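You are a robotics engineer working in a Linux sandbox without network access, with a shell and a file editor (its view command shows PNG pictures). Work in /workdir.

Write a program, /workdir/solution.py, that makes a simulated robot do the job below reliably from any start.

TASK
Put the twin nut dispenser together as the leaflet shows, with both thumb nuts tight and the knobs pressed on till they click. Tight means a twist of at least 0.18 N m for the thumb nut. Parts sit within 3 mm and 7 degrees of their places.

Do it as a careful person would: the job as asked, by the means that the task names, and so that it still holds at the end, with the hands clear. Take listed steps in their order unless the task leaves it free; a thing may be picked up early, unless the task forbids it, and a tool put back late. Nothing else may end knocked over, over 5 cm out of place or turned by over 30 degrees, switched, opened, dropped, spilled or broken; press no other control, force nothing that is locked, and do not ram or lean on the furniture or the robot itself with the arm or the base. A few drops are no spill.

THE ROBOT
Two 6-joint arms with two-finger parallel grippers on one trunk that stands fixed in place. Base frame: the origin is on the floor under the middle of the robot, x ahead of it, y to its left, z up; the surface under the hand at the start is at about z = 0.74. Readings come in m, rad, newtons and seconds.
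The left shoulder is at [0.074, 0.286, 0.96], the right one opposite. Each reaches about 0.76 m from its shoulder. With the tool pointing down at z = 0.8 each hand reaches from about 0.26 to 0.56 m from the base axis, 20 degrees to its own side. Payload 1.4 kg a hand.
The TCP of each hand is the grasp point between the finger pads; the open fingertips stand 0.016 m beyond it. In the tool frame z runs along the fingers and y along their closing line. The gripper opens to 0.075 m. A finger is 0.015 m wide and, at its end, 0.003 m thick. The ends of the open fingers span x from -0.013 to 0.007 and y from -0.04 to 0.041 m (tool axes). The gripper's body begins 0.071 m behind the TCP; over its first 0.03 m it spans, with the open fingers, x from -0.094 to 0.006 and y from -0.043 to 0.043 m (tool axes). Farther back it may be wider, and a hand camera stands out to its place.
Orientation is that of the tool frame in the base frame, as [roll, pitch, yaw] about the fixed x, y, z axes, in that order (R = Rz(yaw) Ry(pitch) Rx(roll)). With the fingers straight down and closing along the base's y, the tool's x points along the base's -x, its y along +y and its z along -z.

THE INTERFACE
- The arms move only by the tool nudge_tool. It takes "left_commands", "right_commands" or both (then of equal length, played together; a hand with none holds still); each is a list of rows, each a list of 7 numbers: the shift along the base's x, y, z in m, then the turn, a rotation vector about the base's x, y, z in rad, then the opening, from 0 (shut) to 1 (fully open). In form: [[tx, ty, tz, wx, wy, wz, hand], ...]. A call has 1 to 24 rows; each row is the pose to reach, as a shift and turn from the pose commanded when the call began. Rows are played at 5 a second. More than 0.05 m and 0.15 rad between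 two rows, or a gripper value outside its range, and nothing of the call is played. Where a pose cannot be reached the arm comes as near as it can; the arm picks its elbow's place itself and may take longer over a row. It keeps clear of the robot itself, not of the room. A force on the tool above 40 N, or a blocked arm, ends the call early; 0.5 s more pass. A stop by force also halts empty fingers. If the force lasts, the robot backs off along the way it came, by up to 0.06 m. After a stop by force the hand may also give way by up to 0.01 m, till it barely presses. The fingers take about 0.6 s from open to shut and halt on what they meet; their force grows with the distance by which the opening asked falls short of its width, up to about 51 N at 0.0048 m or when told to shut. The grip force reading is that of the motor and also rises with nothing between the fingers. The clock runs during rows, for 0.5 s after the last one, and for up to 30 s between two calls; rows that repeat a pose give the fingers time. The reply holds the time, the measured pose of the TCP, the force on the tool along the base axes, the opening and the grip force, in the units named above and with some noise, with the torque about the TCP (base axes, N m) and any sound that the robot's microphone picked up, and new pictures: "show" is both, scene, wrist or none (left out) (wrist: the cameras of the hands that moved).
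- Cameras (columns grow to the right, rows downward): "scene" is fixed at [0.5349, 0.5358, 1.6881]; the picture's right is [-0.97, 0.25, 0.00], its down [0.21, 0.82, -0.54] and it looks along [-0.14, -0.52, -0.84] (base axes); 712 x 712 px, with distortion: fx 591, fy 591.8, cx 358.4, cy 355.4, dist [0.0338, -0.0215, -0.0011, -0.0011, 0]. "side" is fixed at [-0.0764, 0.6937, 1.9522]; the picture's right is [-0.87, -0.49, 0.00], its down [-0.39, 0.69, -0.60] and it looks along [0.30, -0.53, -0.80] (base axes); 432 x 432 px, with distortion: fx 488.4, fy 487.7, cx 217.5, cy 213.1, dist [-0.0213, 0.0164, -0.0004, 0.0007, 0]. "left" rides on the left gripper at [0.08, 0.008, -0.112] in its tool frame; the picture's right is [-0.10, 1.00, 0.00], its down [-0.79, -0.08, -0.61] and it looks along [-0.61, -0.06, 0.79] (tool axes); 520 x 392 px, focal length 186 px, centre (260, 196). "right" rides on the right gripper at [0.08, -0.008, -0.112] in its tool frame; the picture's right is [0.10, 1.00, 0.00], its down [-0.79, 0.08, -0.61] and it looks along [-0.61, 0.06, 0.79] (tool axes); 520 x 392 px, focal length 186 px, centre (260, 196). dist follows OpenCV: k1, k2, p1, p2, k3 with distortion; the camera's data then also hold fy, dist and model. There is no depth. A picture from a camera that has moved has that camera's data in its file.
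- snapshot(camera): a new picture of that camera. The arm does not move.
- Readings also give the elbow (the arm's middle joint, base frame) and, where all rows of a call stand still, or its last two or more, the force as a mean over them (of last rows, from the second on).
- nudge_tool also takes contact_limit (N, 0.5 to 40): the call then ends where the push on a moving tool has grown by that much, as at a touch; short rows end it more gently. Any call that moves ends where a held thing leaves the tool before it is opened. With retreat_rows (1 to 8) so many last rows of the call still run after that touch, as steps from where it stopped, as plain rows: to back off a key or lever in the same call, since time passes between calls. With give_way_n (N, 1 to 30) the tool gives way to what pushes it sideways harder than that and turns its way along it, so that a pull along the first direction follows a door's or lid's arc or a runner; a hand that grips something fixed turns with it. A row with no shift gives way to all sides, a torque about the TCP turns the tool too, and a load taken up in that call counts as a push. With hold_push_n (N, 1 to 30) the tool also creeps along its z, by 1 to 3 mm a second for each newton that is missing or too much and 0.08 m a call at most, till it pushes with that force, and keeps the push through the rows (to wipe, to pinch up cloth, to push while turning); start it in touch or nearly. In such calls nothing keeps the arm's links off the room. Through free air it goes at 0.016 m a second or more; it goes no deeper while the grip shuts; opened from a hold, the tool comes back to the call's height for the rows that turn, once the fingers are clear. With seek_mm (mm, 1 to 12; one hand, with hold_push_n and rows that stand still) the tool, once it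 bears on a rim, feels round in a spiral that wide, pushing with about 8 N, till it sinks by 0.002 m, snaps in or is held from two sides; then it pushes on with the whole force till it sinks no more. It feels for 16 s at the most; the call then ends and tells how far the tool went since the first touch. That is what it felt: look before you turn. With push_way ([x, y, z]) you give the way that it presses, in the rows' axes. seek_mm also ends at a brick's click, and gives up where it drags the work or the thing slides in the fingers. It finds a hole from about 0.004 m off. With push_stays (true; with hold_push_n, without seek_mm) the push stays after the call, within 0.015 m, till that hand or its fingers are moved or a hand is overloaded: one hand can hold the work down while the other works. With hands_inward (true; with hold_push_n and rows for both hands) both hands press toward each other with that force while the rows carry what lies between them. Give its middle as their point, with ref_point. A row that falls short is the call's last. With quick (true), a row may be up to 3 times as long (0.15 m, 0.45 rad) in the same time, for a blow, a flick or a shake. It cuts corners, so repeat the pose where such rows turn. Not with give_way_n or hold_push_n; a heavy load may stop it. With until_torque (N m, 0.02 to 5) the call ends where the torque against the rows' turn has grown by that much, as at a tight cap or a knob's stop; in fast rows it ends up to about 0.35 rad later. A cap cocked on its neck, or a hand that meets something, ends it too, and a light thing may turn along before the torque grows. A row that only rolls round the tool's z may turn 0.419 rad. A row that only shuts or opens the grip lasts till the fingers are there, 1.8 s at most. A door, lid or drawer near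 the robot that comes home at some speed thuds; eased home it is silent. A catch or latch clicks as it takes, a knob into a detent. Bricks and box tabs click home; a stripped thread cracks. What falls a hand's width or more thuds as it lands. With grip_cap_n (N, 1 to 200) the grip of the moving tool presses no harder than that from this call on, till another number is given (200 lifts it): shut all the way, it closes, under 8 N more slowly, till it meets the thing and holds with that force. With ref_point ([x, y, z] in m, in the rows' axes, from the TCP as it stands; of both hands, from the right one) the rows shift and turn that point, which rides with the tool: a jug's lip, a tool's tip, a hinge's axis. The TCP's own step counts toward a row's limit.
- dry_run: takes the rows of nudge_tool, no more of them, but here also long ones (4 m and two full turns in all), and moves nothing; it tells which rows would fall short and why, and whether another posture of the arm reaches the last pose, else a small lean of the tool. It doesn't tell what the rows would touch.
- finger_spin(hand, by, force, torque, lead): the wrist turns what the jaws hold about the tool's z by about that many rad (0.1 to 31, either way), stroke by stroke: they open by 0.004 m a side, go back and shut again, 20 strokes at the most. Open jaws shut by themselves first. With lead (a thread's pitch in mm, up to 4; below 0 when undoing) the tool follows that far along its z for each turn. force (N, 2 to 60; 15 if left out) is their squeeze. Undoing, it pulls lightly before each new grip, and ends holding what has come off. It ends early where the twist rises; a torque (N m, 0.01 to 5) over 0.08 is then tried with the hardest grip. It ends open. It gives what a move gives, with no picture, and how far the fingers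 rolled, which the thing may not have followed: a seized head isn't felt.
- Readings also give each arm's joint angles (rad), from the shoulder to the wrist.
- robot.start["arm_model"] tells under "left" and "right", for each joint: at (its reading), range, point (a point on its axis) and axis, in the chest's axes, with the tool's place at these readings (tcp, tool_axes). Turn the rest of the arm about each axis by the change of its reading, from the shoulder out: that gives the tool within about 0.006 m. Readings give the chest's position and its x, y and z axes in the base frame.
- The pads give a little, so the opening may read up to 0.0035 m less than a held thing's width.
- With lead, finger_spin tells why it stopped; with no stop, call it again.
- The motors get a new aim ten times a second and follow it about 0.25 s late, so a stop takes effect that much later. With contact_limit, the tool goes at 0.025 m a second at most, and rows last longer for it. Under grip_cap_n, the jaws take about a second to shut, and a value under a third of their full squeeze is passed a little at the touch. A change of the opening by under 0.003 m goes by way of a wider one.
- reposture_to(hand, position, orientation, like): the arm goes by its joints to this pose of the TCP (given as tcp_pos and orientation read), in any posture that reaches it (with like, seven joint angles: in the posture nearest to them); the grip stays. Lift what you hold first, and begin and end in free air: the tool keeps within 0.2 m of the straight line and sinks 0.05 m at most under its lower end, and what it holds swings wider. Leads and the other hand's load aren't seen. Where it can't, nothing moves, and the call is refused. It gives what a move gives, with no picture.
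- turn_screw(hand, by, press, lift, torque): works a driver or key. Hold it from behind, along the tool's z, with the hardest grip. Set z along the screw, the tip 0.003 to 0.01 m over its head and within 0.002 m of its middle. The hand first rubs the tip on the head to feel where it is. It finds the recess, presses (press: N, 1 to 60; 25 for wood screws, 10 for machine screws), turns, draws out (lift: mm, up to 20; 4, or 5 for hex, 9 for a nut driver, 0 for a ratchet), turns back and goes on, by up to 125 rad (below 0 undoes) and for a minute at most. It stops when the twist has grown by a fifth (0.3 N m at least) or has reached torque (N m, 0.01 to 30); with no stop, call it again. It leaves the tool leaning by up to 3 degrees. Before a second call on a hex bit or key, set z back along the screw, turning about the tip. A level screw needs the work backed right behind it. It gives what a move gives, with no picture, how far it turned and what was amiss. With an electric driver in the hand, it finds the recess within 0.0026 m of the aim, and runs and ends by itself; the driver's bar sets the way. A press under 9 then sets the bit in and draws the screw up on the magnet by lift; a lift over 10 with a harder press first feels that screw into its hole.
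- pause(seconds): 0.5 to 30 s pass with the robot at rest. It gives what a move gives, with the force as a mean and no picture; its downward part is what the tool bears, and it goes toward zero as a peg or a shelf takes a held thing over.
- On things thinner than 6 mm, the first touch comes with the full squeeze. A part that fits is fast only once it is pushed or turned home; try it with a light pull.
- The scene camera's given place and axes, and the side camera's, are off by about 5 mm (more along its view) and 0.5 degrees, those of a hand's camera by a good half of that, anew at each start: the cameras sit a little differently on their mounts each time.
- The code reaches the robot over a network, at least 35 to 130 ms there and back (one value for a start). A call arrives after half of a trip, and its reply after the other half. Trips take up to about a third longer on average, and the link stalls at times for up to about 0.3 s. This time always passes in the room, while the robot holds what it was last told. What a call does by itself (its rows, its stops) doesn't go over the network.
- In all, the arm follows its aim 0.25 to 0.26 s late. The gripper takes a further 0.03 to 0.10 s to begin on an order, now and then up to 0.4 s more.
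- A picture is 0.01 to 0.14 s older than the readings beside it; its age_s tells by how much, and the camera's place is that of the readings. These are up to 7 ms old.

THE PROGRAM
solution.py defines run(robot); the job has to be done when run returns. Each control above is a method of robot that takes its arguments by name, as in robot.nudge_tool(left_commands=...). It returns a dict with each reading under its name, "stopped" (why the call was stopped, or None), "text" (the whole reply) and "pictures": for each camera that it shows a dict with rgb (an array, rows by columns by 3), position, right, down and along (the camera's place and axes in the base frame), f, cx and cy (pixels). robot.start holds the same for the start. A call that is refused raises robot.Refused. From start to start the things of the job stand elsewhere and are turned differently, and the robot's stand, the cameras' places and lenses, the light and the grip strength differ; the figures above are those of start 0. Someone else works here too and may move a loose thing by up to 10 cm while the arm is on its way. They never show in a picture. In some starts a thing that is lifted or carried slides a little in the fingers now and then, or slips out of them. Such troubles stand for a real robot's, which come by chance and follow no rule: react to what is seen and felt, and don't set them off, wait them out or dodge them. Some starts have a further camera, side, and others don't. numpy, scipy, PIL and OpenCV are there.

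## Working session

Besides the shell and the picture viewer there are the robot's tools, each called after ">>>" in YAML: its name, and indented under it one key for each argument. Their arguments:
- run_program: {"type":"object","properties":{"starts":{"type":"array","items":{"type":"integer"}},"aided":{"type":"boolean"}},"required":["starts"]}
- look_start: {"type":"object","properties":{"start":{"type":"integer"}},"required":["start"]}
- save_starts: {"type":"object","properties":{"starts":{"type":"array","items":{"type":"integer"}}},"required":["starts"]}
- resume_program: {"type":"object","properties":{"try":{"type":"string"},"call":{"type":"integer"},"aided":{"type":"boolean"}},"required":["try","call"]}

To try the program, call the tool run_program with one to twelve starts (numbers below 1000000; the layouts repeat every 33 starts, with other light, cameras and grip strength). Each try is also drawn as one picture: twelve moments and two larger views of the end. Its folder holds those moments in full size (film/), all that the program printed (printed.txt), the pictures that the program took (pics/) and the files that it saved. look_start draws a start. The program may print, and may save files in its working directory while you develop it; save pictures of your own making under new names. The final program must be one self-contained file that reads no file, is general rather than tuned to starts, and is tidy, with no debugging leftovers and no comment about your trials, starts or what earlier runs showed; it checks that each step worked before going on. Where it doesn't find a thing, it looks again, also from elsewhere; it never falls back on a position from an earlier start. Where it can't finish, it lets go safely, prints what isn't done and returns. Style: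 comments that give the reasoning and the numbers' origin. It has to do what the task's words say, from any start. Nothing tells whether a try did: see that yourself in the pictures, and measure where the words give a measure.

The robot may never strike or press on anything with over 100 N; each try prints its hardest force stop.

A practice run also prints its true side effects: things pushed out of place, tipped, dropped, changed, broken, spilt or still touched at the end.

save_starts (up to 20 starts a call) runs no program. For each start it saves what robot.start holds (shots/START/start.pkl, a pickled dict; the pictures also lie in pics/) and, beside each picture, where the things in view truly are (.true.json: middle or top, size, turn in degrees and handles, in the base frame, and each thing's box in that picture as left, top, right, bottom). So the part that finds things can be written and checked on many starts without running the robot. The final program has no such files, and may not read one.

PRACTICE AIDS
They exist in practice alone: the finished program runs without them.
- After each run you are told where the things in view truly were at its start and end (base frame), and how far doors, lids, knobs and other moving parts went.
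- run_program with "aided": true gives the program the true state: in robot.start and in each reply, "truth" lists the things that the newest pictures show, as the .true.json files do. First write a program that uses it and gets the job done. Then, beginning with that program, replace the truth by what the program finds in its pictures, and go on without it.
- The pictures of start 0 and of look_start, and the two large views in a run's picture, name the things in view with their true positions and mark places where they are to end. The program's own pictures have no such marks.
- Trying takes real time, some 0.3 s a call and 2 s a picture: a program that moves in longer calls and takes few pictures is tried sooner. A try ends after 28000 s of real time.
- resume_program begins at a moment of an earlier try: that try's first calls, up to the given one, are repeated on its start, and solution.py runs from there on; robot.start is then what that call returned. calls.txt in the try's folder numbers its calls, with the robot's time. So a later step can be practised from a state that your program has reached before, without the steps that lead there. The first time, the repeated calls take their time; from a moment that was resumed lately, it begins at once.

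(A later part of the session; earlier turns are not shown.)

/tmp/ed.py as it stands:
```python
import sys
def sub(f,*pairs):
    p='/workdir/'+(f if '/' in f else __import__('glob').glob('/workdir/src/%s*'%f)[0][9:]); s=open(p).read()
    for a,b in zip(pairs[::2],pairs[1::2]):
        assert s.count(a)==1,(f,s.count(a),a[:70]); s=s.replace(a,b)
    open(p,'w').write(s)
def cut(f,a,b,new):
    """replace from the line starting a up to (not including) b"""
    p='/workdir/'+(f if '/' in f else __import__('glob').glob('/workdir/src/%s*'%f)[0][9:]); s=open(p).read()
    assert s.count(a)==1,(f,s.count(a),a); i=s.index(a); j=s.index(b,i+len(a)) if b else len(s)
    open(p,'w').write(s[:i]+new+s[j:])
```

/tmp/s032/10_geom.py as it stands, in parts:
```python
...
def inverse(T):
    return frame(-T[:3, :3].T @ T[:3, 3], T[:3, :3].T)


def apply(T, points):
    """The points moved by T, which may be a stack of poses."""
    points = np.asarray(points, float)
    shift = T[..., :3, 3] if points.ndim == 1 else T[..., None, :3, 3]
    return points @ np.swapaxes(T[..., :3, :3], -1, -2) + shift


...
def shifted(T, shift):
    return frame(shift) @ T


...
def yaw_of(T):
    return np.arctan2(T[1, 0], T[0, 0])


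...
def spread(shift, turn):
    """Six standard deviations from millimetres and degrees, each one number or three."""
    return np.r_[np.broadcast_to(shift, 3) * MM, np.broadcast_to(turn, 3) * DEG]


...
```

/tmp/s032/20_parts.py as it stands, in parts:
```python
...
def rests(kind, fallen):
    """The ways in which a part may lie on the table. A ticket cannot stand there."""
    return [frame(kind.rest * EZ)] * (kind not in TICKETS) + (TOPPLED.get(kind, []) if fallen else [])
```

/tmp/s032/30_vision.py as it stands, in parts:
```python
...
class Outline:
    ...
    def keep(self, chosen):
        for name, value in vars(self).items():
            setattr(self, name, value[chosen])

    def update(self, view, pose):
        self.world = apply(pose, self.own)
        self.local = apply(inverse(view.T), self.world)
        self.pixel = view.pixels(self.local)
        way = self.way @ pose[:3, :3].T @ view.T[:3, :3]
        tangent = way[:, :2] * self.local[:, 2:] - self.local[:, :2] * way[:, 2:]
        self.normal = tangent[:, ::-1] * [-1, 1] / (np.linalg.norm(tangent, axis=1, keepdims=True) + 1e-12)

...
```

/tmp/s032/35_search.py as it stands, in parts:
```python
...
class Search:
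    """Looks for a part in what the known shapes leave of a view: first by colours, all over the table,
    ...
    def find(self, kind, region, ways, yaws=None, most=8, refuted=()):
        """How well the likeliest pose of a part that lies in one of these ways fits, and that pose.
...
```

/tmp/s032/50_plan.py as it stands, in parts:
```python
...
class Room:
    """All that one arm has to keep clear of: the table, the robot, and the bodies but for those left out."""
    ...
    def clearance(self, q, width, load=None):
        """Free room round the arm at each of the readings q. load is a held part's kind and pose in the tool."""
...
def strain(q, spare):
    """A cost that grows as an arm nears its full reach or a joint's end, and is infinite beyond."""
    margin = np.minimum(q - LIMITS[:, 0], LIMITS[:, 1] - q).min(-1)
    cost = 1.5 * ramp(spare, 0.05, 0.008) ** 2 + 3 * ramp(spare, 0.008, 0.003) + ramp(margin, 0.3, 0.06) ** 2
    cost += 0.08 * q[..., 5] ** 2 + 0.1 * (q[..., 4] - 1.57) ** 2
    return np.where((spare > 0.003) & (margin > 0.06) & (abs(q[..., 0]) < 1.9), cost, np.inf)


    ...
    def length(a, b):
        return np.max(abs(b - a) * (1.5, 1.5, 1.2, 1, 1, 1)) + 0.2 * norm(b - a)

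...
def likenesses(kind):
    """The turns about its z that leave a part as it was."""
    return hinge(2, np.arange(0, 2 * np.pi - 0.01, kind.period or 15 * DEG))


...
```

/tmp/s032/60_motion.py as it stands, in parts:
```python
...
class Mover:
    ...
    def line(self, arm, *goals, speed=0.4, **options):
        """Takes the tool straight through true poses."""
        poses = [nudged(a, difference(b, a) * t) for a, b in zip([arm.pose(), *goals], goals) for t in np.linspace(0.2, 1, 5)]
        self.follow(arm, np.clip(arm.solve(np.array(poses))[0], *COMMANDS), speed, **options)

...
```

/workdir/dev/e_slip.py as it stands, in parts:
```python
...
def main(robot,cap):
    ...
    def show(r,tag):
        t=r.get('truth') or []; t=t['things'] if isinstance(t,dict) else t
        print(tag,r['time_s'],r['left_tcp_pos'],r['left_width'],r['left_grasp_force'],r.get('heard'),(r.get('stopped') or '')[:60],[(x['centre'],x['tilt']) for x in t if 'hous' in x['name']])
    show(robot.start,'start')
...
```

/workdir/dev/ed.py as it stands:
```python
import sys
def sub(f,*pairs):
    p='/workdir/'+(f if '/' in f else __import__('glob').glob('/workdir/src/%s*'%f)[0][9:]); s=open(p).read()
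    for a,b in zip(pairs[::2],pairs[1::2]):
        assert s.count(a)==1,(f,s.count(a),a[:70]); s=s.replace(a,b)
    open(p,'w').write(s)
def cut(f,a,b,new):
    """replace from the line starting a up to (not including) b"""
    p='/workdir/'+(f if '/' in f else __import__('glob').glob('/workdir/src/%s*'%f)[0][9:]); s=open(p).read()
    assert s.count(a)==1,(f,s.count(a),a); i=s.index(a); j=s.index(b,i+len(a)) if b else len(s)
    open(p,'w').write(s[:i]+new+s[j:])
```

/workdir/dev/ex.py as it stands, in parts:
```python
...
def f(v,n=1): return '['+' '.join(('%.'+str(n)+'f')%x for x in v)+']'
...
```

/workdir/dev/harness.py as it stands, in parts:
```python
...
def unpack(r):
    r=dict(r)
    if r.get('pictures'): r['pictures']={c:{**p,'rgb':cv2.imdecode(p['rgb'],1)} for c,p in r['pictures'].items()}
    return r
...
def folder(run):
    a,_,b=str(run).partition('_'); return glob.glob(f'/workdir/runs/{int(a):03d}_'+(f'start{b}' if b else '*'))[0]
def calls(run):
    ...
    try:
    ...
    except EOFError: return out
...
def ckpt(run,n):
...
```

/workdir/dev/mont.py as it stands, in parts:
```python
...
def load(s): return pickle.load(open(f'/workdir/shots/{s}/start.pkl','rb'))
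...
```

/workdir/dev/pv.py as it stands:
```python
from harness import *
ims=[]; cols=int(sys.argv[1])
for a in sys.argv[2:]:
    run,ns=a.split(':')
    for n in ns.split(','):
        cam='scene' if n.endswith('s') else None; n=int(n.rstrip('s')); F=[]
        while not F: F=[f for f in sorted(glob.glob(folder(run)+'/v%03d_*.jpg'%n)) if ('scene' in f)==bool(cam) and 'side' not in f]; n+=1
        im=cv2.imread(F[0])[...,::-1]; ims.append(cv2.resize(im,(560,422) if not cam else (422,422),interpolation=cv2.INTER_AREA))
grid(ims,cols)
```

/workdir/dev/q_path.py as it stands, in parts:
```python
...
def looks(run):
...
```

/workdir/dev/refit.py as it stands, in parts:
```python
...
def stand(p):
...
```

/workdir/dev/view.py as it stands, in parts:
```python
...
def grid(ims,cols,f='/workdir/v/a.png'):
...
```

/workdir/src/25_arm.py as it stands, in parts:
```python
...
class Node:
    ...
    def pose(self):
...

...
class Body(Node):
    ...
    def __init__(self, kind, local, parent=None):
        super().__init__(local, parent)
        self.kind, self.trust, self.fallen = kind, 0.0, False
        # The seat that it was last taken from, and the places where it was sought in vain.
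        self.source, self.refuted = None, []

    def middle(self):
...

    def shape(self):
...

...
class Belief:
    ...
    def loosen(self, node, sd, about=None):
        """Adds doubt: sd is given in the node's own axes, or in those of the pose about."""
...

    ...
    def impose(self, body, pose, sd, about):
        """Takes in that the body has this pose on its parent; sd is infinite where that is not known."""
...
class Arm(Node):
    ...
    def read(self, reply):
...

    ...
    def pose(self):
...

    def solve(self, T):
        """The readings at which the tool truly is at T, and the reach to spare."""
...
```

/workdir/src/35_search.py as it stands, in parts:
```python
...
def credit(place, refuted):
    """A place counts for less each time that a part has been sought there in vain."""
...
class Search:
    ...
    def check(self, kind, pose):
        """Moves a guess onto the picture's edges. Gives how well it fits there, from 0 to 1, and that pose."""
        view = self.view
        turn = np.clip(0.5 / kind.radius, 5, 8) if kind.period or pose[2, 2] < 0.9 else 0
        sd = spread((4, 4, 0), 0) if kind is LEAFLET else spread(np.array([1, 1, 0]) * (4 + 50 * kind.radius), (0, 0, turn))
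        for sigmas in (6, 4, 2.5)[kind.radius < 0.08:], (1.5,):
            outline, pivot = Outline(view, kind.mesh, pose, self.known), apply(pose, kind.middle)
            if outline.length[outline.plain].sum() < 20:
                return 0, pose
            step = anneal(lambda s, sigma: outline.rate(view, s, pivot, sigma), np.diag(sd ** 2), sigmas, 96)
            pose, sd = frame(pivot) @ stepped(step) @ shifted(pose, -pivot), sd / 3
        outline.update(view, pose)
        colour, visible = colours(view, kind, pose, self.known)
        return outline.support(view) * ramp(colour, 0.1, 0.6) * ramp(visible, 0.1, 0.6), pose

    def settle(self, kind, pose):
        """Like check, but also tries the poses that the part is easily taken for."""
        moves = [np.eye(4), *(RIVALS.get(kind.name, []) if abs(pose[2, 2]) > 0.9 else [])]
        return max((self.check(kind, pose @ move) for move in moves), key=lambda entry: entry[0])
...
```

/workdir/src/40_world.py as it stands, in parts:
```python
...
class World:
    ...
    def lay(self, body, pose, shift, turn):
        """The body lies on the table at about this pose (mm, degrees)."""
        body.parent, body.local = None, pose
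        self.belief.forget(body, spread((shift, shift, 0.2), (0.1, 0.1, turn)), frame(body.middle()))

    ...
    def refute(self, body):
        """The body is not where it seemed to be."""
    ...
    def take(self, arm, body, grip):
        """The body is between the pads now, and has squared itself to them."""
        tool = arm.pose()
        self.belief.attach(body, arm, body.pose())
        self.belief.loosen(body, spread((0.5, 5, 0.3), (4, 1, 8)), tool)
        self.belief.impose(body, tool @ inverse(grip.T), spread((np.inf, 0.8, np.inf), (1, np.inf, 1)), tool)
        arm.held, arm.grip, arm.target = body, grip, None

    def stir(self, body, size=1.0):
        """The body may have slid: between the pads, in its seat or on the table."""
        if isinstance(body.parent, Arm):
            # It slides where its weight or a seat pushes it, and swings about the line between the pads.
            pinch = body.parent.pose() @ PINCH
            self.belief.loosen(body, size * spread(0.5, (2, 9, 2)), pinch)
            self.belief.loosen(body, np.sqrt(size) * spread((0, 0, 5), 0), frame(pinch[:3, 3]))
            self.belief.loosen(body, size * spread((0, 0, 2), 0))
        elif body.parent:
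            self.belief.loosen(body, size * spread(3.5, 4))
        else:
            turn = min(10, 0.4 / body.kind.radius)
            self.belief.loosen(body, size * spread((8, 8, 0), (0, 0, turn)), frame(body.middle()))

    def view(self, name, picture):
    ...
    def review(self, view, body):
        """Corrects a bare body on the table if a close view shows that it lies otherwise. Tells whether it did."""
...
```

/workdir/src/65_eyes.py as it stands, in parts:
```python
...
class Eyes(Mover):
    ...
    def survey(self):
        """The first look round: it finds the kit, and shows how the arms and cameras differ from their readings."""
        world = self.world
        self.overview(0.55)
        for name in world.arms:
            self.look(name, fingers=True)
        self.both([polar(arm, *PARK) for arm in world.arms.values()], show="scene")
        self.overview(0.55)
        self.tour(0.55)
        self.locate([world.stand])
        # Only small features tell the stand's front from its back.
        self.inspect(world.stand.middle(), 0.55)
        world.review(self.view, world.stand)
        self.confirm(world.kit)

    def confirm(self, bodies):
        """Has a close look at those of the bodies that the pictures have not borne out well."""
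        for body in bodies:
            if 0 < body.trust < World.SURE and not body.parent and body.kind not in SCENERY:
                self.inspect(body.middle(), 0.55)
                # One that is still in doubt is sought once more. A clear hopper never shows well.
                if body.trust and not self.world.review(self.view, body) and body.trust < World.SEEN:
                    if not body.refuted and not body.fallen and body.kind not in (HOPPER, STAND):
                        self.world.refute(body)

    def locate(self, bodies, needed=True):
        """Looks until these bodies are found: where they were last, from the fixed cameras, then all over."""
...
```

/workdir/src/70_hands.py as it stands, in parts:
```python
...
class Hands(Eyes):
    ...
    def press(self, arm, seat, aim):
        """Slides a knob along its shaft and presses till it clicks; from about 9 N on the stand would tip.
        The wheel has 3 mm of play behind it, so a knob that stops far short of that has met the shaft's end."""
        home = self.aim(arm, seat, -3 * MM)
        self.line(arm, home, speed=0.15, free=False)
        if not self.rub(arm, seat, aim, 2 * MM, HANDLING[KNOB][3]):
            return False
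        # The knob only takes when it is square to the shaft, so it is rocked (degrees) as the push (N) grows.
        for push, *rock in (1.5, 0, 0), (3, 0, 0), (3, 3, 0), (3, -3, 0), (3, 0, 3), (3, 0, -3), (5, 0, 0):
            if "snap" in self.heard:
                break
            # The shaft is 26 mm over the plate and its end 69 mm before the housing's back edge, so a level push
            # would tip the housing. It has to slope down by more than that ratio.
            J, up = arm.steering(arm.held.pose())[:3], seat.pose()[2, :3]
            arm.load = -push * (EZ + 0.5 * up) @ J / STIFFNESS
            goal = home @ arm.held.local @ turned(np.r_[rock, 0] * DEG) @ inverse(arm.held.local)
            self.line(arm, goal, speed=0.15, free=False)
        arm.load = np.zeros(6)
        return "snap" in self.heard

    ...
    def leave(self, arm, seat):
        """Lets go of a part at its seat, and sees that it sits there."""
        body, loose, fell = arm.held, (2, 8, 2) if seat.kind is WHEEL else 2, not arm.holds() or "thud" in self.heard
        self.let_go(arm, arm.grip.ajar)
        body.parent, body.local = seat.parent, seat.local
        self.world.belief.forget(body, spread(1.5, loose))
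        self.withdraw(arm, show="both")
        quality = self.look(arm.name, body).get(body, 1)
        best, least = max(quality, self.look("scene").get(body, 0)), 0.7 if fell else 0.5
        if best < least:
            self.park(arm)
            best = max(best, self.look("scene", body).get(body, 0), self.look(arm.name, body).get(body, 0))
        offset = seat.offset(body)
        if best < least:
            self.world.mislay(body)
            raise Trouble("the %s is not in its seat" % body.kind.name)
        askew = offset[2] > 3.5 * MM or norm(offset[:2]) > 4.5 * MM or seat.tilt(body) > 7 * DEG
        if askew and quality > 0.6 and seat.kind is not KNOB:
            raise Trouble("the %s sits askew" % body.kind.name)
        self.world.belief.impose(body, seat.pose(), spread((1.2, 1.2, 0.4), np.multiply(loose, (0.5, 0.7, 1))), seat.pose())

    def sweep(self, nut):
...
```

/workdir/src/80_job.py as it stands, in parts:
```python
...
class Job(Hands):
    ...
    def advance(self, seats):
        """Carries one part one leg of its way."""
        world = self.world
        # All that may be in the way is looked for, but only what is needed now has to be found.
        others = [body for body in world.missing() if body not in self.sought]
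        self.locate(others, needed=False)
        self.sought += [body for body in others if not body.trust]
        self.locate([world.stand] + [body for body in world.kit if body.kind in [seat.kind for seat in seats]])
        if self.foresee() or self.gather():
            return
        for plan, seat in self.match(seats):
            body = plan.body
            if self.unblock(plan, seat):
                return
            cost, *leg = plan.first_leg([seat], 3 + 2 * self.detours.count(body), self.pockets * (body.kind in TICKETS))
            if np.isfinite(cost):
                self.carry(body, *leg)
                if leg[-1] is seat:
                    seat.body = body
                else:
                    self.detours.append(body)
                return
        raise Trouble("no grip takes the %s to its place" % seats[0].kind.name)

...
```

```bash
cd /workdir/dev; python3 - <<'EOF'
from ex import *
d=ckpt('041_265',397); w=d['world']
b=[b for b in w.of(HOPPER) if not b.parent][0]; print(b.middle(),yaw_of(b.pose())/DEG,b.trust)
arm=w.arms['right']; print(f(arm.errors[:3]*1e3),f(arm.errors[3:12]/DEG))
room=Room(w,arm,[b],other_arm=False)
for g in GRIPS[HOPPER]+RAKE_GRIPS:
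    for P in b.pose()@likenesses(HOPPER):
        T=P@g.T; q,sp=arm.solve(np.array([T,shifted(T,.035*EZ)]))
        if sp.min()>-0.03: print(g.tilt,g.width,f((inverse(b.pose())@T)[:3,3]*1e3,0),'spare',f(sp*1e3),f(q[0],2),'clear',f(room.clearance(q,g.opening)*1e3) if sp.min()>0 else '')
C=calls('041_269'); ims=[]
for n in (401,410,419,438):
    r=unpack(C[n][2]); p=[v for k,v in r['pictures'].items() if k in('left','right')][0]
    ims.append(cv2.resize(p['rgb'][70:250,170:350],(400,400),interpolation=cv2.INTER_CUBIC))
grid(ims,4)
EOF
```

```text
[0.751 0.156 0.794] 107.81295271338637 0.5578156230645375
[6.4 0.5 -1.6] [-0.2 -0.4 -0.0 0.3 0.8 -0.8 3.0 0.9 -0.2]
```

View /workdir/v/a.png

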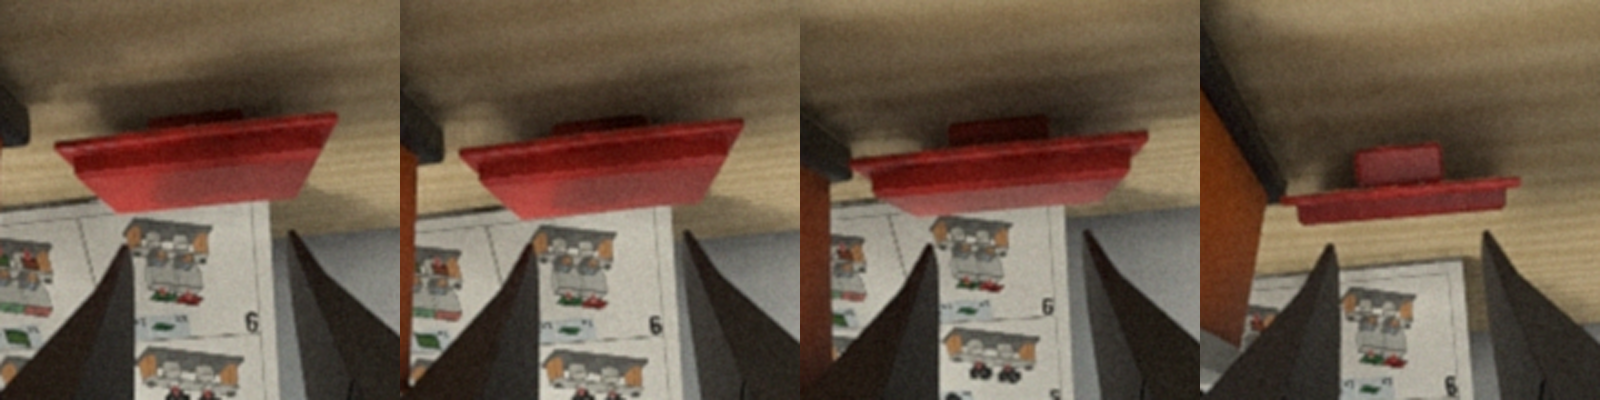

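```bash
cd /workdir/runs; grep -n "survey\|LOST\|inspect\|TROUBLE 2" 041_start265/log.txt | cut -c1-220 | head -20; grep -h "^survey" 041*/log.txt | sed 's/table.*//' | cut -c1-200; cd ../dev; python3 - <<'EOF'
from ex import *
import pickle
F=open(folder('041_265')+'/looks.pkl','rb'); last=None
while True:
    try: n,cam,T,arms,B=pickle.load(F)
    except EOFError: break
    H=[(tuple(b[1][:2,3].round(2)),b[3]) for b in B if b[0]=='hopper' and b[1][1,3]<.3]
    if H and (n<25 or H[0][1] is not None and n%5==0): print(n,cam,H[0][0],H[0][1] and round(H[0][1],2),end=' | ')
EOF
```

```text
1:  inspect [0.579 0.020 0.797] 0.55
2:  inspect [0.752 0.158 0.794] 0.55
3:survey stan:97 leaf:73 plat:98 lid:99 lid:98 hous:97 hous:99 whee:97 whee:98 hopp:89 hopp:63 rack:89 cup:98 cup:95 knob:100 knob:99 nut:91 nut:99 table [ 0.295  0.885 -0.76   0.59 ]
110:  TROUBLE 269 something has been moved
survey stan:97 leaf:80 plat:96 lid:99 lid:98 hous:92 hous:95 whee:93 whee:94 hopp:84 hopp:86 rack:96 cup:95 cup:81 knob:92 knob:96 nut:99 nut:97 
survey stan:98 leaf:97 plat:97 lid:100 lid:89 hous:97 hous:99 whee:91 whee:90 hopp:88 hopp:84 rack:72 cup:96 cup:95 knob:99 knob:99 nut:97 nut:95 
survey stan:98 leaf:86 plat:99 lid:99 lid:99 hous:97 hous:98 whee:95 whee:91 hopp:92 hopp:85 rack:84 cup:97 cup:99 knob:98 knob:99 nut:99 nut:98 
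survey stan:99 leaf:88 plat:98 lid:99 lid:92 hous:99 hous:96 whee:96 whee:96 hopp:88 hopp:87 rack:96 cup:95 cup:97 knob:97 knob:100 nut:97 nut:94 
survey stan:96 leaf:92 plat:97 lid:99 lid:93 hous:94 hous:86 whee:90 whee:95 hopp:83 hopp:87 rack:89 cup:96 cup:75 knob:99 knob:99 nut:100 nut:98 
survey stan:95 leaf:98 plat:97 lid:99 lid:99 hous:98 hous:99 whee:95 whee:96 hopp:88 hopp:95 rack:94 cup:97 cup:89 knob:99 knob:98 nut:98 nut:94 
survey stan:97 leaf:73 plat:98 lid:99 lid:98 hous:97 hous:99 whee:97 whee:98 hopp:89 hopp:63 rack:89 cup:98 cup:95 knob:100 knob:99 nut:91 nut:99 
survey stan:92 leaf:99 plat:97 lid:99 lid:97 hous:98 hous:87 whee:94 whee:96 hopp:84 hopp:88 rack:83 cup:96 cup:91 knob:100 knob:94 nut:100 nut:98 
survey stan:98 leaf:99 plat:98 lid:99 lid:98 hous:98 hous:99 whee:96 whee:96 hopp:85 hopp:83 rack:85 cup:97 cup:87 knob:99 knob:100 nut:99 nut:97 
survey stan:99 leaf:99 plat:97 lid:98 lid:98 hous:99 hous:98 whee:90 whee:95 hopp:93 hopp:87 rack:74 cup:95 cup:93 knob:96 knob:100 nut:96 nut:99 
survey stan:98 leaf:99 plat:98 lid:100 lid:97 hous:99 hous:99 whee:95 whee:96 hopp:91 hopp:86 rack:91 cup:97 cup:92 knob:100 knob:100 nut:98 nut:99 
survey stan:97 leaf:100 plat:97 lid:99 lid:98 hous:99 hous:96 whee:93 whee:94 hopp:79 hopp:82 rack:90 cup:88 cup:97 knob:100 knob:99 nut:99 nut:99 
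2 side (np.float64(0.75), np.float64(0.16)) 0.55 | 3 left (np.float64(0.75), np.float64(0.16)) 0.68 | 3 right (np.float64(0.75), np.float64(0.16)) None | 4 left (np.float64(0.75), np.float64(0.16)) 0.69 | 4 right (np.float64(0.75), np.float64(0.16)) None | 5 left (np.float64(0.75), np.float64(0.16)) None | 5 right (np.float64(0.75), np.float64(0.16)) 0.67 | 6 left (np.float64(0.75), np.float64(0.16)) 0.78 | 6 right (np.float64(0.75), np.float64(0.16)) None | 7 left (np.float64(0.75), np.float64(0.16)) None | 7 right (np.float64(0.75), np.float64(0.16)) None | 9 left (np.float64(0.75), np.float64(0.16)) 0.67 | 10 left (np.float64(0.75), np.float64(0.16)) 0.59 | 11 left (np.float64(0.75), np.float64(0.16)) 0.61 | 16 left (np.float64(0.75), np.float64(0.16)) 0.65 | 17 left (np.float64(0.75), np.float64(0.16)) 0.55 | 20 left (np.float64(0.75), np.float64(0.16)) None | 23 left (np.float64(0.75), np.float64(0.16)) None | 50 left (np.float64(0.75), np.float64(0.16)) 0.58 | 65 right (np.float64(0.75), np.float64(0.16)) 0.59 | 70 right (np.float64(0.75), np.float64(0.16)) 0.58 | 85 right (np.float64(0.75), np.float64(0.16)) 0.55 | 170 left (np.float64(0.75), np.float64(0.16)) 0.55 | 185 left (np.float64(0.75), np.float64(0.16)) 0.52 | 270 left (np.float64(0.75), np.float64(0.16)) 0.71 | 275 left (np.float64(0.75), np.float64(0.16)) 0.69 | 290 right (np.float64(0.75), np.float64(0.16)) 0.49 | 340 right (np.float64(0.75), np.float64(0.16)) 0.51 | 360 left (np.float64(0.75), np.float64(0.16)) 0.76 | 380 scene (np.float64(0.75), np.float64(0.16)) 0.61 | 395 left (np.float64(0.6), np.float64(0.06)) 0.89 | 
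```

```bash
cd /workdir/dev; cat > /tmp/e2.py <<'EOF'
from ed import *
sub('65', '''                # One that is still in doubt is sought once more. A clear hopper never shows well.
                if body.trust and not self.world.review(self.view, body) and body.trust < World.SEEN:
                    if not body.refuted and not body.fallen and body.kind not in (HOPPER, STAND):
                        self.world.refute(body)
''', '''                # One that is still in doubt is sought anew, and this place counts for less.
                if body.trust and not self.world.review(self.view, body) and body.trust < 0.7:
                    if credit(body.middle(), body.refuted) == 1 and not body.fallen and body.kind is not STAND:
                        self.world.refute(body)
''')
sub('80', '''        world = self.world
        # All that may be in the way is looked for, but only what is needed now has to be found.
''', '''        world = self.world
        needed = [body for body in world.kit if body.kind in [seat.kind for seat in seats]]
        self.confirm(needed)
        # All that may be in the way is looked for, but only what is needed now has to be found.
''', '''        self.locate([world.stand] + [body for body in world.kit if body.kind in [seat.kind for seat in seats]])
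''', '''        self.locate([world.stand, *needed])
''')
sub('25', '''        # The seat that it was last taken from, and the places where it was sought in vain.
        self.source, self.refuted = None, []
''', '''        # The seat that holds it fast, the one that it was last taken from, and where it was sought in vain.
        self.home, self.source, self.refuted = None, None, []
''')
sub('40', '''        body.parent, body.local = None, pose
''', '''        body.parent, body.home, body.local = None, None, pose
''', '''        arm.held, arm.grip, arm.target = body, grip, None
''', '''        arm.held, arm.grip, arm.target, body.home = body, grip, None, None

    def settle(self, body, seat):
        """The body sits in this seat, within the play that it has there. A wheel also slides and turns on its shaft."""
        play = spread((0.7, 2, 0.4), (0.7, 9, 1.5)) if body.kind is WHEEL else spread((1.2, 1.2, 0.4), (1, 1.4, 2))
        self.belief.impose(body, seat.pose(), play, seat.pose())
        # A nut still has to go down its thread.
        body.home = None if body.kind is NUT else seat
''', '''            self.belief.loosen(body, size * spread(3.5, 4))
''', '''            self.belief.loosen(body, size * spread(3.5, (4, 20, 4) if body.kind is WHEEL else 4))
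            if body.home:
                self.settle(body, body.home)
''')
sub('70', '''        self.world.belief.impose(body, seat.pose(), spread((1.2, 1.2, 0.4), np.multiply(loose, (0.5, 0.7, 1))), seat.pose())
''', '''        self.world.settle(body, seat)
''', '''            self.line(arm, goal, speed=0.15, free=False)
''', '''            self.line(arm, goal if np.isfinite(strain(*arm.solve(goal))) else home, speed=0.15, free=False)
''')
EOF
PYTHONPATH=. python3 /tmp/e2.py; python3 - <<'EOF'
from ex import *
d=ckpt('041_265',397); w=d['world']
b=[b for b in w.of(HOPPER) if not b.parent][0]; L=w.of(LEAFLET)[0]
print(apply(inverse(L.pose()),b.middle())*1e3, L.pose()[:3,3], L.trust)
EOF
python3 pv.py 2 041_265:10,2s; grep -n "def step_of" -A6 ../src/10_geom.py
```

```text
[-266.147   67.909   53.832] [ 0.683 -0.11   0.74 ] 0.7332757450401971
76:def step_of(T):
77-    return np.r_[T[:3, 3], rotvec(T[:3, :3])]
78-
79-
80-def shifted(T, shift):
81-    return frame(shift) @ T
82-
```

View /workdir/v/a.png

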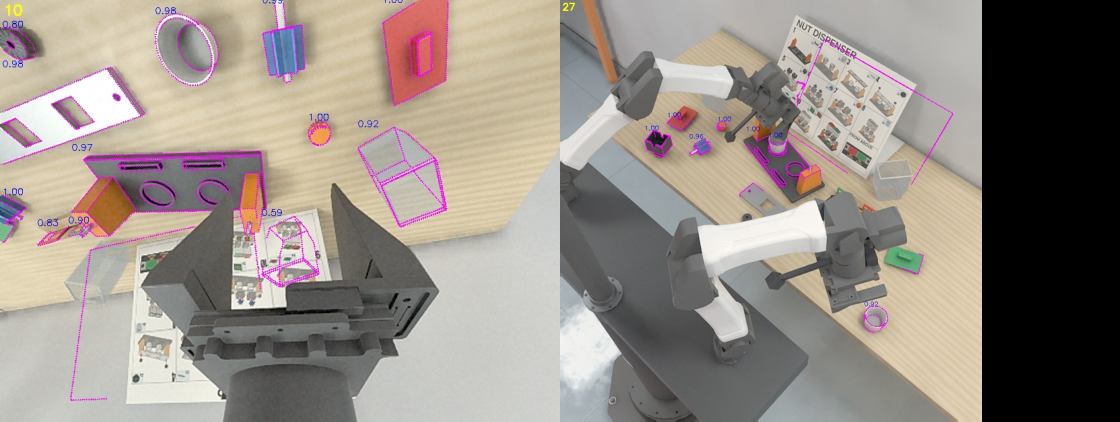

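```bash
cd /workdir/dev; cat t_survey.py | head -30 | cut -c1-200; ls ../shots | wc -l; python3 - <<'EOF'
from ex import *
out=[]
for d in sorted(glob.glob('/workdir/runs/03[3-9]*')+glob.glob('/workdir/runs/041*')):
    F=sorted(glob.glob(d+'/ck_*.pkl'),key=lambda f:int(f[:-4].split('_')[-1]))
    if not F or int(F[0][:-4].split('_')[-1])>30: continue
    try: w=pickle.load(open(F[0],'rb'))[1]['world']
    except Exception as e: continue
    L=w.of(LEAFLET)[0]; st=int(d.split('start')[1])
    out.append((st%33,st,*((L.pose()-w.stand.pose())[:2,3]*1e3).round().astype(int),int(L.trust*100),int(L.pose()[0,3]*1e3)))
print(' | '.join('%d(%d) dx%d dy%d q%d x%d'%o for o in sorted(out)))
EOF
```

```text
from harness import *
def audit(w,st):
    TB=true_bodies(truth(st)); out=[]
    for b in w.bodies:
        e=[difference(b.pose(),U) for kk,U in TB if kk is b.kind]
        if not e: continue
        e=min(e,key=lambda x:norm(x[:3])); ye=abs(wrap(e[5],b.kind.period))/DEG if b.kind.period else 0
        if (norm(e[:3])>.02 and b.kind not in(NUT,KNOB)) or ye>4 or b.root().trust<.6: out.append('%s:%d/%d/t%d'%(b.kind.name[:7],norm(e[:3])*1e3,ye,b.root().trust*100))
    return out,[b.kind.name for b in w.missing()]
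if __name__=='__main__':
  for run in sys.argv[1:]:
    C=calls(run); st=int(run.split('_')[1]); w=World(C[-1][2]); t0=time.time(); ims=[]
    for n in [-1,1,2,3,4,5]:
        r=unpack(C[n][2]); w.read(r)
        for c in ('scene','side','left','right'):
            if c in r.get('pictures',{}):
                B0=list(w.bodies); v,seen=w.absorb(c,r['pictures'][c],fingers=c in w.arms); gone=[b.kind.name for b in B0 if b not in w.bodies]; B0=list(w.bodies)
                if c in('scene','side') or n>0: w.discover(v,.55)
                new=['%s:%d'%(b.kind.name,b.trust*100) for b in w.bodies if b not in B0]
                if c!='scene' and (new or gone): print('   ',n,c,'new',new,'gone',gone)
                if n>0: ims.append(draw(v,w.bodies,1.1,txt=(n,c),sup=seen))
    print(run,'%.1fs'%(time.time()-t0),*audit(w,st)); grid(ims,3)
53
0(231) dx135 dy82 q94 x641 | 0(264) dx141 dy81 q98 x652 | 1(166) dx111 dy29 q67 x704 | 1(265) dx93 dy-128 q73 x683 | 2(200) dx112 dy24 q92 x654 | 3(201) dx143 dy-15 q93 x640 | 4(202) dx145 dy-32 q96 x714 | 5(170) dx158 dy-3 q96 x656 | 5(269) dx149 dy8 q99 x634 | 6(138) dx140 dy25 q77 x713 | 6(270) dx133 dy-5 q99 x699 | 7(172) dx127 dy-4 q80 x548 | 7(271) dx129 dy43 q99 x551 | 8(206) dx98 dy37 q96 x700 | 9(207) dx131 dy4 q91 x614 | 10(208) dx148 dy-55 q88 x651 | 11(143) dx139 dy29 q91 x656 | 11(275) dx139 dy33 q99 x655 | 12(177) dx116 dy-70 q83 x699 | 12(276) dx126 dy14 q100 x713 | 13(211) dx126 dy60 q69 x630 | 14(212) dx144 dy60 q89 x642 | 15(180) dx166 dy-131 q98 x717 | 16(148) dx142 dy42 q90 x639 | 17(215) dx136 dy-25 q92 x706 | 18(150) dx106 dy-4 q77 x536 | 18(183) dx111 dy-17 q99 x550 | 18(216) dx105 dy-19 q97 x532 | 18(249) dx109 dy38 q80 x544 | 19(184) dx113 dy64 q92 x650 | 19(217) dx121 dy108 q71 x660 | 20(185) dx140 dy-72 q88 x599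 | 20(251) dx142 dy-36 q97 x606 | 21(153) dx126 dy73 q96 x652 | 21(252) dx123 dy75 q86 x646 | 22(154) dx98 dy202 q84 x683 | 22(253) dx94 dy94 q88 x681 | 23(155) dx102 dy2 q91 x591 | 25(157) dx127 dy13 q98 x631 | 27(159) dx81 dy2 q89 x610 | 28(160) dx157 dy-45 q90 x651 | 29(194) dx138 dy64 q66 x588 | 29(260) dx147 dy44 q92 x602 | 30(195) dx132 dy-4 q98 x709 | 31(163) dx76 dy39 q93 x581 | 32(164) dx109 dy50 q79 x633 | 32(197) dx109 dy51 q98 x641
```

```bash
cd /workdir; awk '/^class Outline/{f=1} /^class Fit/{f=0} f' src/30_vision.py
```

```text
class Outline:
    """Points along the edges of one shape that a view should show, past the other shapes."""

    def __init__(self, view, mesh, pose, others=(), spacing=2.5):
        T = inverse(view.T) @ pose
        points = apply(T, mesh.points)
        a, b = points[mesh.edges[:, 0]], points[mesh.edges[:, 1]]
        facing = np.einsum("ikj,ij->ik", mesh.normals[mesh.edges[:, 2:]] @ T[:3, :3].T, a) < 0
        clear = mesh.stuff[mesh.edges[:, 2]] == CLEAR
        shown = (facing[:, 0] != facing[:, 1]) | (mesh.sharp & (facing[:, 0] | clear))
        shown = np.flatnonzero(shown & (np.minimum(a[:, 2], b[:, 2]) > 0.004))
        length = np.minimum(np.linalg.norm(view.pixels(a[shown]) - view.pixels(b[shown]), axis=1), 600)
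        count = np.maximum(np.round(length / spacing), length > 0.8).astype(int)
        edge = np.repeat(shown, count)
        t = (np.arange(len(edge)) - np.repeat(np.cumsum(count) - count, count) + 0.5) / np.repeat(count, count)
        t = t * a[edge, 2] / (t * a[edge, 2] + (1 - t) * b[edge, 2])
        start, end = mesh.points[mesh.edges[edge, 0]], mesh.points[mesh.edges[edge, 1]]
        self.own = start + t[:, None] * (end - start)
        self.way = (end - start) / np.linalg.norm(end - start, axis=1, keepdims=True)
        self.length, self.clear = np.repeat(length / np.maximum(count, 1), count), clear[edge]
        self.update(view, pose)
        self.keep(view.inside(self.pixel))
        # Look just beside each point: the edge shows if nothing is in front and its two sides differ.
        beside = np.vstack([self.pixel - 0.4 * self.normal, self.pixel + 0.4 * self.normal])
        depth, normal, stuff, owner = cast(view, [(mesh, pose), *others, *view.blockers], beside)
        depth, normal, owner = depth.reshape(2, -1), normal.reshape(2, -1, 3), owner.reshape(2, -1)
        self.sides = stuff.reshape(2, -1).T
        z = self.local[:, 2]
        slack = 0.3 * MM + 2.0 * z / view.f
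        # The shape's own surface, where it is seen at a grazing angle, may be much nearer than its edge.
        free = (depth.max(0) > z - slack) & np.all(((depth > z - 2.5 * slack) | (owner == 0)) & (self.sides.T != VAGUE), axis=0)
        hit = view.rays(beside).reshape(2, -1, 3) * depth[..., None]
        differ = (((normal[0] * normal[1]).sum(1) < 0.93) | (abs(((hit[0] - hit[1]) * normal[0]).sum(1)) > MM)
                  | (self.sides[:, 0] != self.sides[:, 1]) | self.clear)
        # On the shape's rim: +1 where the normal points out of it, -1 where it points in.
        self.outward = (owner[0] == 0).astype(float) - (owner[1] == 0)
        self.plain = (self.sides[:, 0] != self.sides[:, 1]) | self.clear
        self.crease = abs(depth[0] - depth[1]) < 2 * slack
        self.keep(free & differ)
        if len(self.length) > 8:
            self.keep(~self.shadowed())

    def shadowed(self):
        """The creases that run so close beside an edge in depth that they would be drawn onto it."""
        others = KDTree(self.pixel).query(self.pixel, 8)[1]
        way = self.pixel[others] - self.pixel[:, None]
        across = abs((way * self.normal[:, None]).sum(2))
        beside = (across > 0.5) & (across < 3.2) & ((way ** 2).sum(2) - across ** 2 < 2.5)
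        parallel = abs((self.normal[others] * self.normal[:, None]).sum(2)) > 0.9
        return self.crease & (beside & parallel & ~self.crease[others]).any(1)

    def keep(self, chosen):
        for name, value in vars(self).items():
            setattr(self, name, value[chosen])

    def update(self, view, pose):
        self.world = apply(pose, self.own)
        self.local = apply(inverse(view.T), self.world)
        self.pixel = view.pixels(self.local)
        way = self.way @ pose[:3, :3].T @ view.T[:3, :3]
        tangent = way[:, :2] * self.local[:, 2:] - self.local[:, :2] * way[:, 2:]
        self.normal = tangent[:, ::-1] * [-1, 1] / (np.linalg.norm(tangent, axis=1, keepdims=True) + 1e-12)

    def gradient(self, view, pivot):
        """How far each point moves along its normal, in pixels, for a rigid step about the pivot."""
        x, z = self.local[:, :2], self.local[:, 2:]
        G = np.c_[self.normal, -(self.normal * x).sum(1, keepdims=True) / z] * view.f / z @ view.T[:3, :3].T
        return np.c_[G, np.cross(self.world - pivot, G)]

    def match(self, view, sigma):
        """How far along its normal each point's edge is in the picture, and the belief in that."""
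        reach = np.ceil(2.5 * sigma)
        s = np.arange(-reach - 2, reach + 2.01, 0.5)
        line = self.pixel[:, None] + s[:, None] * self.normal[:, None]
        along = (self.normal[:, ::-1] * [-1, 1])[:, None]
        colour = sum(read(view.tone, line + k * along) for k in (-1, 0, 1)) / 3
        step = colour[:, 4:-2] - colour[:, 2:-4]
        grey = step.mean(2, keepdims=True)
        strength = np.sqrt(grey[..., 0] ** 2 + 2 * ((step - grey) ** 2).sum(2))
        left, mid, right = strength[:, :-2], strength[:, 1:-1], strength[:, 2:]
        place = s[4:-4] + 0.25 * np.clip((right - left) / np.maximum(2 * mid - left - right, 1e-6), -1, 1)
        quality = (mid > left) * (mid >= right) * mid ** 2 / (mid ** 2 + 7.0 ** 2) * (1 + np.minimum(mid, 60) / 60) / 2
        # The colours beside a step should be those of the model, and black is darker than what lies beside it.
        for stuff in set(self.sides.ravel()) - {NOTHING}:
            look = read(view.looks[stuff], line)
            for side, beside in enumerate((look[:, 1:-7], look[:, 7:-1])):
                quality *= np.where(self.sides[:, side, None] == stuff, 0.3 + 0.7 * ramp(beside, 0, 0.6), 1)
        lighter = np.diff((self.sides != BLACK).astype(int), axis=1)
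        quality *= np.where(lighter * grey[:, 1:-1, 0] < -0.3 * mid, 0.1, 1)
        weight = quality * np.exp(-0.5 * (place / sigma) ** 2)
        total = weight.sum(1)
        return (weight * place).sum(1) / (total + 1e-9), total / (total + 0.08)

    def support(self, view):
        """The share of the outline that the picture shows."""
        shift, belief = self.match(view, 1.0)
        return np.average(ramp(belief, 0.2, 0.7) * (abs(shift) < 1.2), weights=self.length * self.plain)

    def rate(self, view, steps, pivot, sigma):
        """How well the points sit on the picture's edges after each rigid step about the pivot."""
        pick = slice(None, None, 1 + len(self.length) // 120)
        to_camera = view.T[:3, :3].T
        turns = (to_camera @ Rotation.from_rotvec(steps[:, 3:]).as_matrix()).astype(np.float32)
        local = (self.world[pick] - pivot).astype(np.float32) @ turns.transpose(0, 2, 1)
        local += ((pivot + steps[:, :3] - view.T[:3, 3]) @ to_camera.T)[:, None]
        pixel = np.clip(np.rint(view.pixels(local)), 0, view.size - 1).astype(int)
        direction = np.rint(np.arctan2(self.normal[pick, 1], self.normal[pick, 0]) / (np.pi / 8)).astype(int) % 8
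        weight = (self.length * np.where(self.clear, 0.5, np.where(self.plain, 1, 0.4)))[pick] * pick.step
        return view.nearness(sigma)[direction, pixel[..., 1], pixel[..., 0]] @ weight


def anneal(score, covariance, sigmas, count=360):
    """Particle search, coarse to fine, for the step that scores best among those that the covariance allows."""
    values, vectors = np.linalg.eigh(covariance)
    root = vectors * np.sqrt(np.maximum(values, 0))
    random = np.random.default_rng(0)
    z = random.standard_normal((3 * count, len(root)))
    z[0] = 0
    stride = 0.5
    for sigma in np.repeat(sigmas, 2):
        value = score(z @ root.T, sigma) - 1.5 * (z ** 2).sum(1)
        best = z[np.argsort(-value)[:count // 12]]
        z = np.repeat(best, 12, axis=0)
        z = np.vstack([best, z + stride * random.standard_normal(z.shape) * random.random((len(z), 1))])
        stride *= 0.75
    return best[0] @ root.T
```

```bash
cd /workdir/dev; python3 - <<'EOF'
from ed import *
sub('35','sd = spread((4, 4, 0), 0) if kind is LEAFLET','sd = spread((5, 25, 0), 0) if kind is LEAFLET')
EOF
cat > t_leaf.py <<'EOF'
from harness import *
for run in sys.argv[1:]:
    C=calls(run); d=folder(run); F=sorted(glob.glob(d+'/ck_*.pkl'),key=lambda f:int(f[:-4].split('_')[-1])); w=pickle.load(open(F[0],'rb'))[1]['world']
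    for b in w.kit: b.home=None; b.refuted=getattr(b,'refuted',[])
    L=w.of(LEAFLET)[0]; x,y=w.stand.pose()[:2,3]; out=[]; t0=time.time()
    for n in [-1,1,2,3,4,5,6,7]:
        r=unpack(C[n][2])
        if 'left_width' in r: w.read(r)
        for c in ('scene','side','left','right'):
            if c in r.get('pictures',{}) and (n>1 or c in('scene','side')):
                v=w.view(c,r['pictures'][c])
                q,p=Search(v,(-9,9,-9,9),[b.shape() for b in w.bodies if b is not L and b.trust>.75]).find(LEAFLET,(x+.06,x+.25,y-.25,y+.25),rests(LEAFLET,False),np.array([-90*DEG]),most=3)
                if q>.3: out.append('%s%d:%d/%d'%(c[:2],n,(p[1,3]-y)*1e3,np.sqrt(q)*100))
    print(run,int(run.split('_')[1])%33,'was %d/%d'%((L.pose()[1,3]-y)*1e3,L.trust*100),*out,'%.0fs'%(time.time()-t0),flush=True)
EOF
ls ../runs | grep -E "^03[3-7]" | tr '\n' ' '; (python3 t_leaf.py 041_265 041_249 039_216 041_253 039_217 037_184 041_276 039_211 > /tmp/la.txt 2>&1 &); python3 t_leaf.py 037_180 037_194 041_260 041_264 041_252 039_208 041_271 037_185 > /tmp/lb.txt 2>&1; sleep 3; echo; cat /tmp/la.txt /tmp/lb.txt
```

```text
033_start138 033_start143 033_start148 033_start150 033_start153 033_start154 033_start155 033_start157 033_start159 033_start160 033_start163 033_start164 034_start160 035_start160 036_start160 037_start166 037_start170 037_start172 037_start173 037_start177 037_start180 037_start183 037_start184 037_start185 037_start194 037_start195 037_start197 
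041_265 1 was -127/73 sc-1:17/77 si-1:1/89 sc1:1/98 si2:0/85 le3:217/56 le4:0/69 ri4:-116/61 le5:-219/75 le6:150/67 ri6:-203/63 2s
041_249 18 was 38/80 sc-1:-17/87 si-1:-11/70 sc1:-14/88 si2:-9/89 le3:142/65 le4:-13/98 le5:30/72 ri5:14/83 ri6:-10/97 ri7:-18/56 3s
039_216 18 was -18/97 sc-1:-21/88 si-1:-20/96 sc1:-22/90 si2:-21/92 le3:82/54 le4:-11/96 ri4:-242/56 le5:11/69 ri5:-122/63 le6:221/60 ri6:-14/97 ri7:-7/57 2s
041_253 22 was 94/88 sc-1:-67/82 sc1:-66/82 si2:129/59 le3:224/65 le4:241/61 ri4:-189/59 le5:-5/59 ri5:217/65 ri6:104/58 2s
039_217 19 was 108/71 sc-1:65/88 si-1:95/84 sc1:65/88 si2:99/83 le4:80/84 le6:72/81 ri6:91/89 le7:173/59 2s
037_184 19 was 63/92 sc-1:63/91 si-1:64/90 sc1:63/90 si2:64/90 le4:75/83 le6:70/86 ri6:90/85 le7:207/60 2s
041_276 12 was 14/100 sc-1:114/84 si-1:16/94 sc1:13/73 si2:18/100 le3:134/55 le4:75/77 ri5:106/75 le6:181/82 ri6:16/57 2s
039_211 13 was 60/69 sc-1:6/82 si-1:1/90 sc1:6/81 si2:33/91 le3:74/57 le4:-50/66 ri5:48/63 le6:26/80 2s
037_180 15 was -130/98 sc-1:-119/91 si-1:-110/97 sc1:-126/97 si2:-111/94 le3:-116/58 le4:-47/63 ri4:-279/57 ri5:-104/68 le6:85/74 ri6:-112/57 3s
037_194 29 was 63/66 sc-1:14/84 si-1:38/89 sc1:15/85 si2:39/91 le3:-102/60 le4:36/95 le6:41/88 ri6:40/97 le7:136/68 2s
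041_260 29 was 44/92 sc-1:42/93 si-1:25/96 sc1:42/94 si2:34/93 le3:-68/61 le4:36/94 le6:40/88 ri6:46/94 le7:39/65 2s
041_264 0 was 80/98 sc-1:84/87 si-1:82/98 sc1:76/95 si2:78/93 le3:87/65 le4:56/66 ri4:-230/67 le5:-232/59 ri5:187/77 le6:137/70 ri6:84/71 2s
041_252 21 was 74/86 sc-1:85/84 si-1:76/91 sc1:85/85 si2:154/70 le3:177/61 le4:81/64 ri4:-170/68 le5:66/57 ri5:215/70 ri6:-69/73 2s
039_208 10 was -54/88 sc-1:-8/99 si-1:-13/99 sc1:-8/99 si2:-13/99 le4:-10/67 ri4:-120/73 le5:-125/79 ri5:176/64 ri6:-9/73 ri7:-13/60 2s
041_271 7 was 42/99 sc-1:42/95 si-1:46/94 sc1:43/93 si2:46/95 le4:30/93 ri4:39/97 ri6:39/89 ri7:106/77 2s
037_185 20 was -71/88 sc-1:-34/98 si-1:-29/95 sc1:-32/98 si2:-12/87 le3:-38/68 le4:-31/81 ri5:-27/77 le6:-32/95 ri6:-31/61 2s
```

```bash
cd /workdir/dev; python3 - <<'EOF'
from ed import *
sub('35','sd = spread((5, 25, 0), 0) if kind is LEAFLET','sd = spread((6, 45, 0), 0) if kind is LEAFLET',
'''        outline.update(view, pose)
        colour''','''        outline.update(view, pose)
        if kind is LEAFLET:
            # Only its two ends tell where along the table it stands.
            outline.keep(abs(outline.way[:, 0]) < 0.5)
            if outline.length[outline.plain].sum() < 60:
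                return 0, pose
        colour''')
EOF
sed -i 's/if q>.3: out/if q>.2: out/; s/most=3/most=4/' t_leaf.py; (python3 t_leaf.py 041_265 041_249 039_216 041_253 039_217 037_184 041_276 039_211 033_154 > /tmp/la.txt 2>&1 &); python3 t_leaf.py 037_180 037_194 041_260 041_264 041_252 039_208 041_271 037_185 037_166 037_177 > /tmp/lb.txt 2>&1; sleep 3; echo; cat /tmp/la.txt /tmp/lb.txt
```

```text
041_265 1 was -127/73 sc-1:16/82 si-1:-2/89 sc1:2/79 si2:-1/89 le4:0/68 ri4:-129/52 le5:-219/85 le6:148/52 ri6:-2/62 2s
041_249 18 was 38/80 sc-1:-14/97 si-1:-9/67 sc1:-11/98 si2:-9/87 le3:-19/64 le4:-12/98 ri5:-119/74 ri6:-10/97 ri7:-12/63 2s
039_216 18 was -18/97 sc-1:-22/81 si-1:-22/87 sc1:-22/82 si2:-21/86 le4:-11/95 ri4:-244/52 ri5:-123/67 ri6:-13/97 ri7:-7/67 2s
041_253 22 was 94/88 sc-1:-63/86 sc1:116/96 le4:104/55 le5:164/44 ri5:37/52 le6:120/62 ri6:105/59 2s
039_217 19 was 108/71 sc-1:66/97 si-1:98/98 sc1:65/98 si2:98/99 le4:80/83 ri5:-309/66 le6:72/98 ri6:86/92 2s
037_184 19 was 63/92 sc-1:63/99 si-1:63/98 sc1:63/95 si2:64/99 le3:-242/55 le4:75/86 le6:72/92 ri6:90/90 le7:71/56 2s
041_276 12 was 14/100 sc-1:13/83 si-1:17/81 sc1:13/86 si2:18/100 le3:13/49 le4:-11/60 ri5:1/71 le6:17/75 ri6:15/56 ri7:-306/64 2s
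039_211 13 was 60/69 sc-1:6/82 si-1:33/97 sc1:5/84 si2:32/97 le3:-105/48 le4:29/91 le5:28/48 ri5:141/54 le6:29/72 3s
033_154 22 was 201/84 sc-1:103/97 si-1:101/98 sc1:104/81 si2:103/100 le3:105/53 le5:-207/50 ri5:34/55 le6:110/69 ri6:-100/54 3s
037_180 15 was -130/98 sc-1:-119/75 si-1:-110/96 sc1:-125/94 si2:-111/91 le3:-117/62 ri5:-105/68 le6:-112/72 ri6:-112/56 3s
037_194 29 was 63/66 sc-1:15/91 si-1:38/98 sc1:12/90 si2:36/98 le3:-279/56 le4:35/99 le6:40/95 ri6:40/97 le7:36/54 2s
041_260 29 was 44/92 sc-1:41/97 si-1:221/82 sc1:41/99 si2:20/96 le3:-277/64 le4:35/99 le6:42/98 ri6:44/94 le7:251/71 2s
041_264 0 was 80/98 sc-1:83/98 si-1:80/99 sc1:75/97 si2:78/92 le3:87/72 le4:193/46 ri4:-229/81 le5:-230/75 ri5:61/76 le6:83/71 ri6:84/70 2s
041_252 21 was 74/86 sc-1:-35/89 si-1:77/81 sc1:-79/81 le3:76/62 le4:80/79 ri4:83/55 le5:53/67 ri5:39/63 ri6:76/75 2s
039_208 10 was -54/88 sc-1:-8/99 si-1:-15/88 sc1:-8/99 si2:-14/97 le4:-10/67 ri4:-9/52 le5:-18/83 ri5:-34/50 ri6:-171/46 ri7:-12/65 2s
041_271 7 was 42/99 sc-1:43/99 si-1:46/100 sc1:42/98 si2:46/100 le4:30/100 ri4:40/100 ri6:38/95 ri7:39/60 2s
037_185 20 was -71/88 sc-1:-31/98 sc1:-31/98 si2:-12/89 le3:173/51 le4:-31/78 le5:-318/58 ri5:-225/68 le6:-32/96 ri6:-31/61 2s
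037_166 1 was 28/67 sc-1:-9/94 si-1:-7/96 sc1:-14/94 si2:-7/90 le4:17/67 le5:-11/68 ri5:2/53 le6:47/54 ri6:-1/65 2s
037_177 12 was -69/83 sc-1:13/97 si-1:10/80 sc1:13/96 si2:5/83 ri4:-364/50 le5:12/46 ri5:24/83 le6:16/85 ri6:18/65 2s
```

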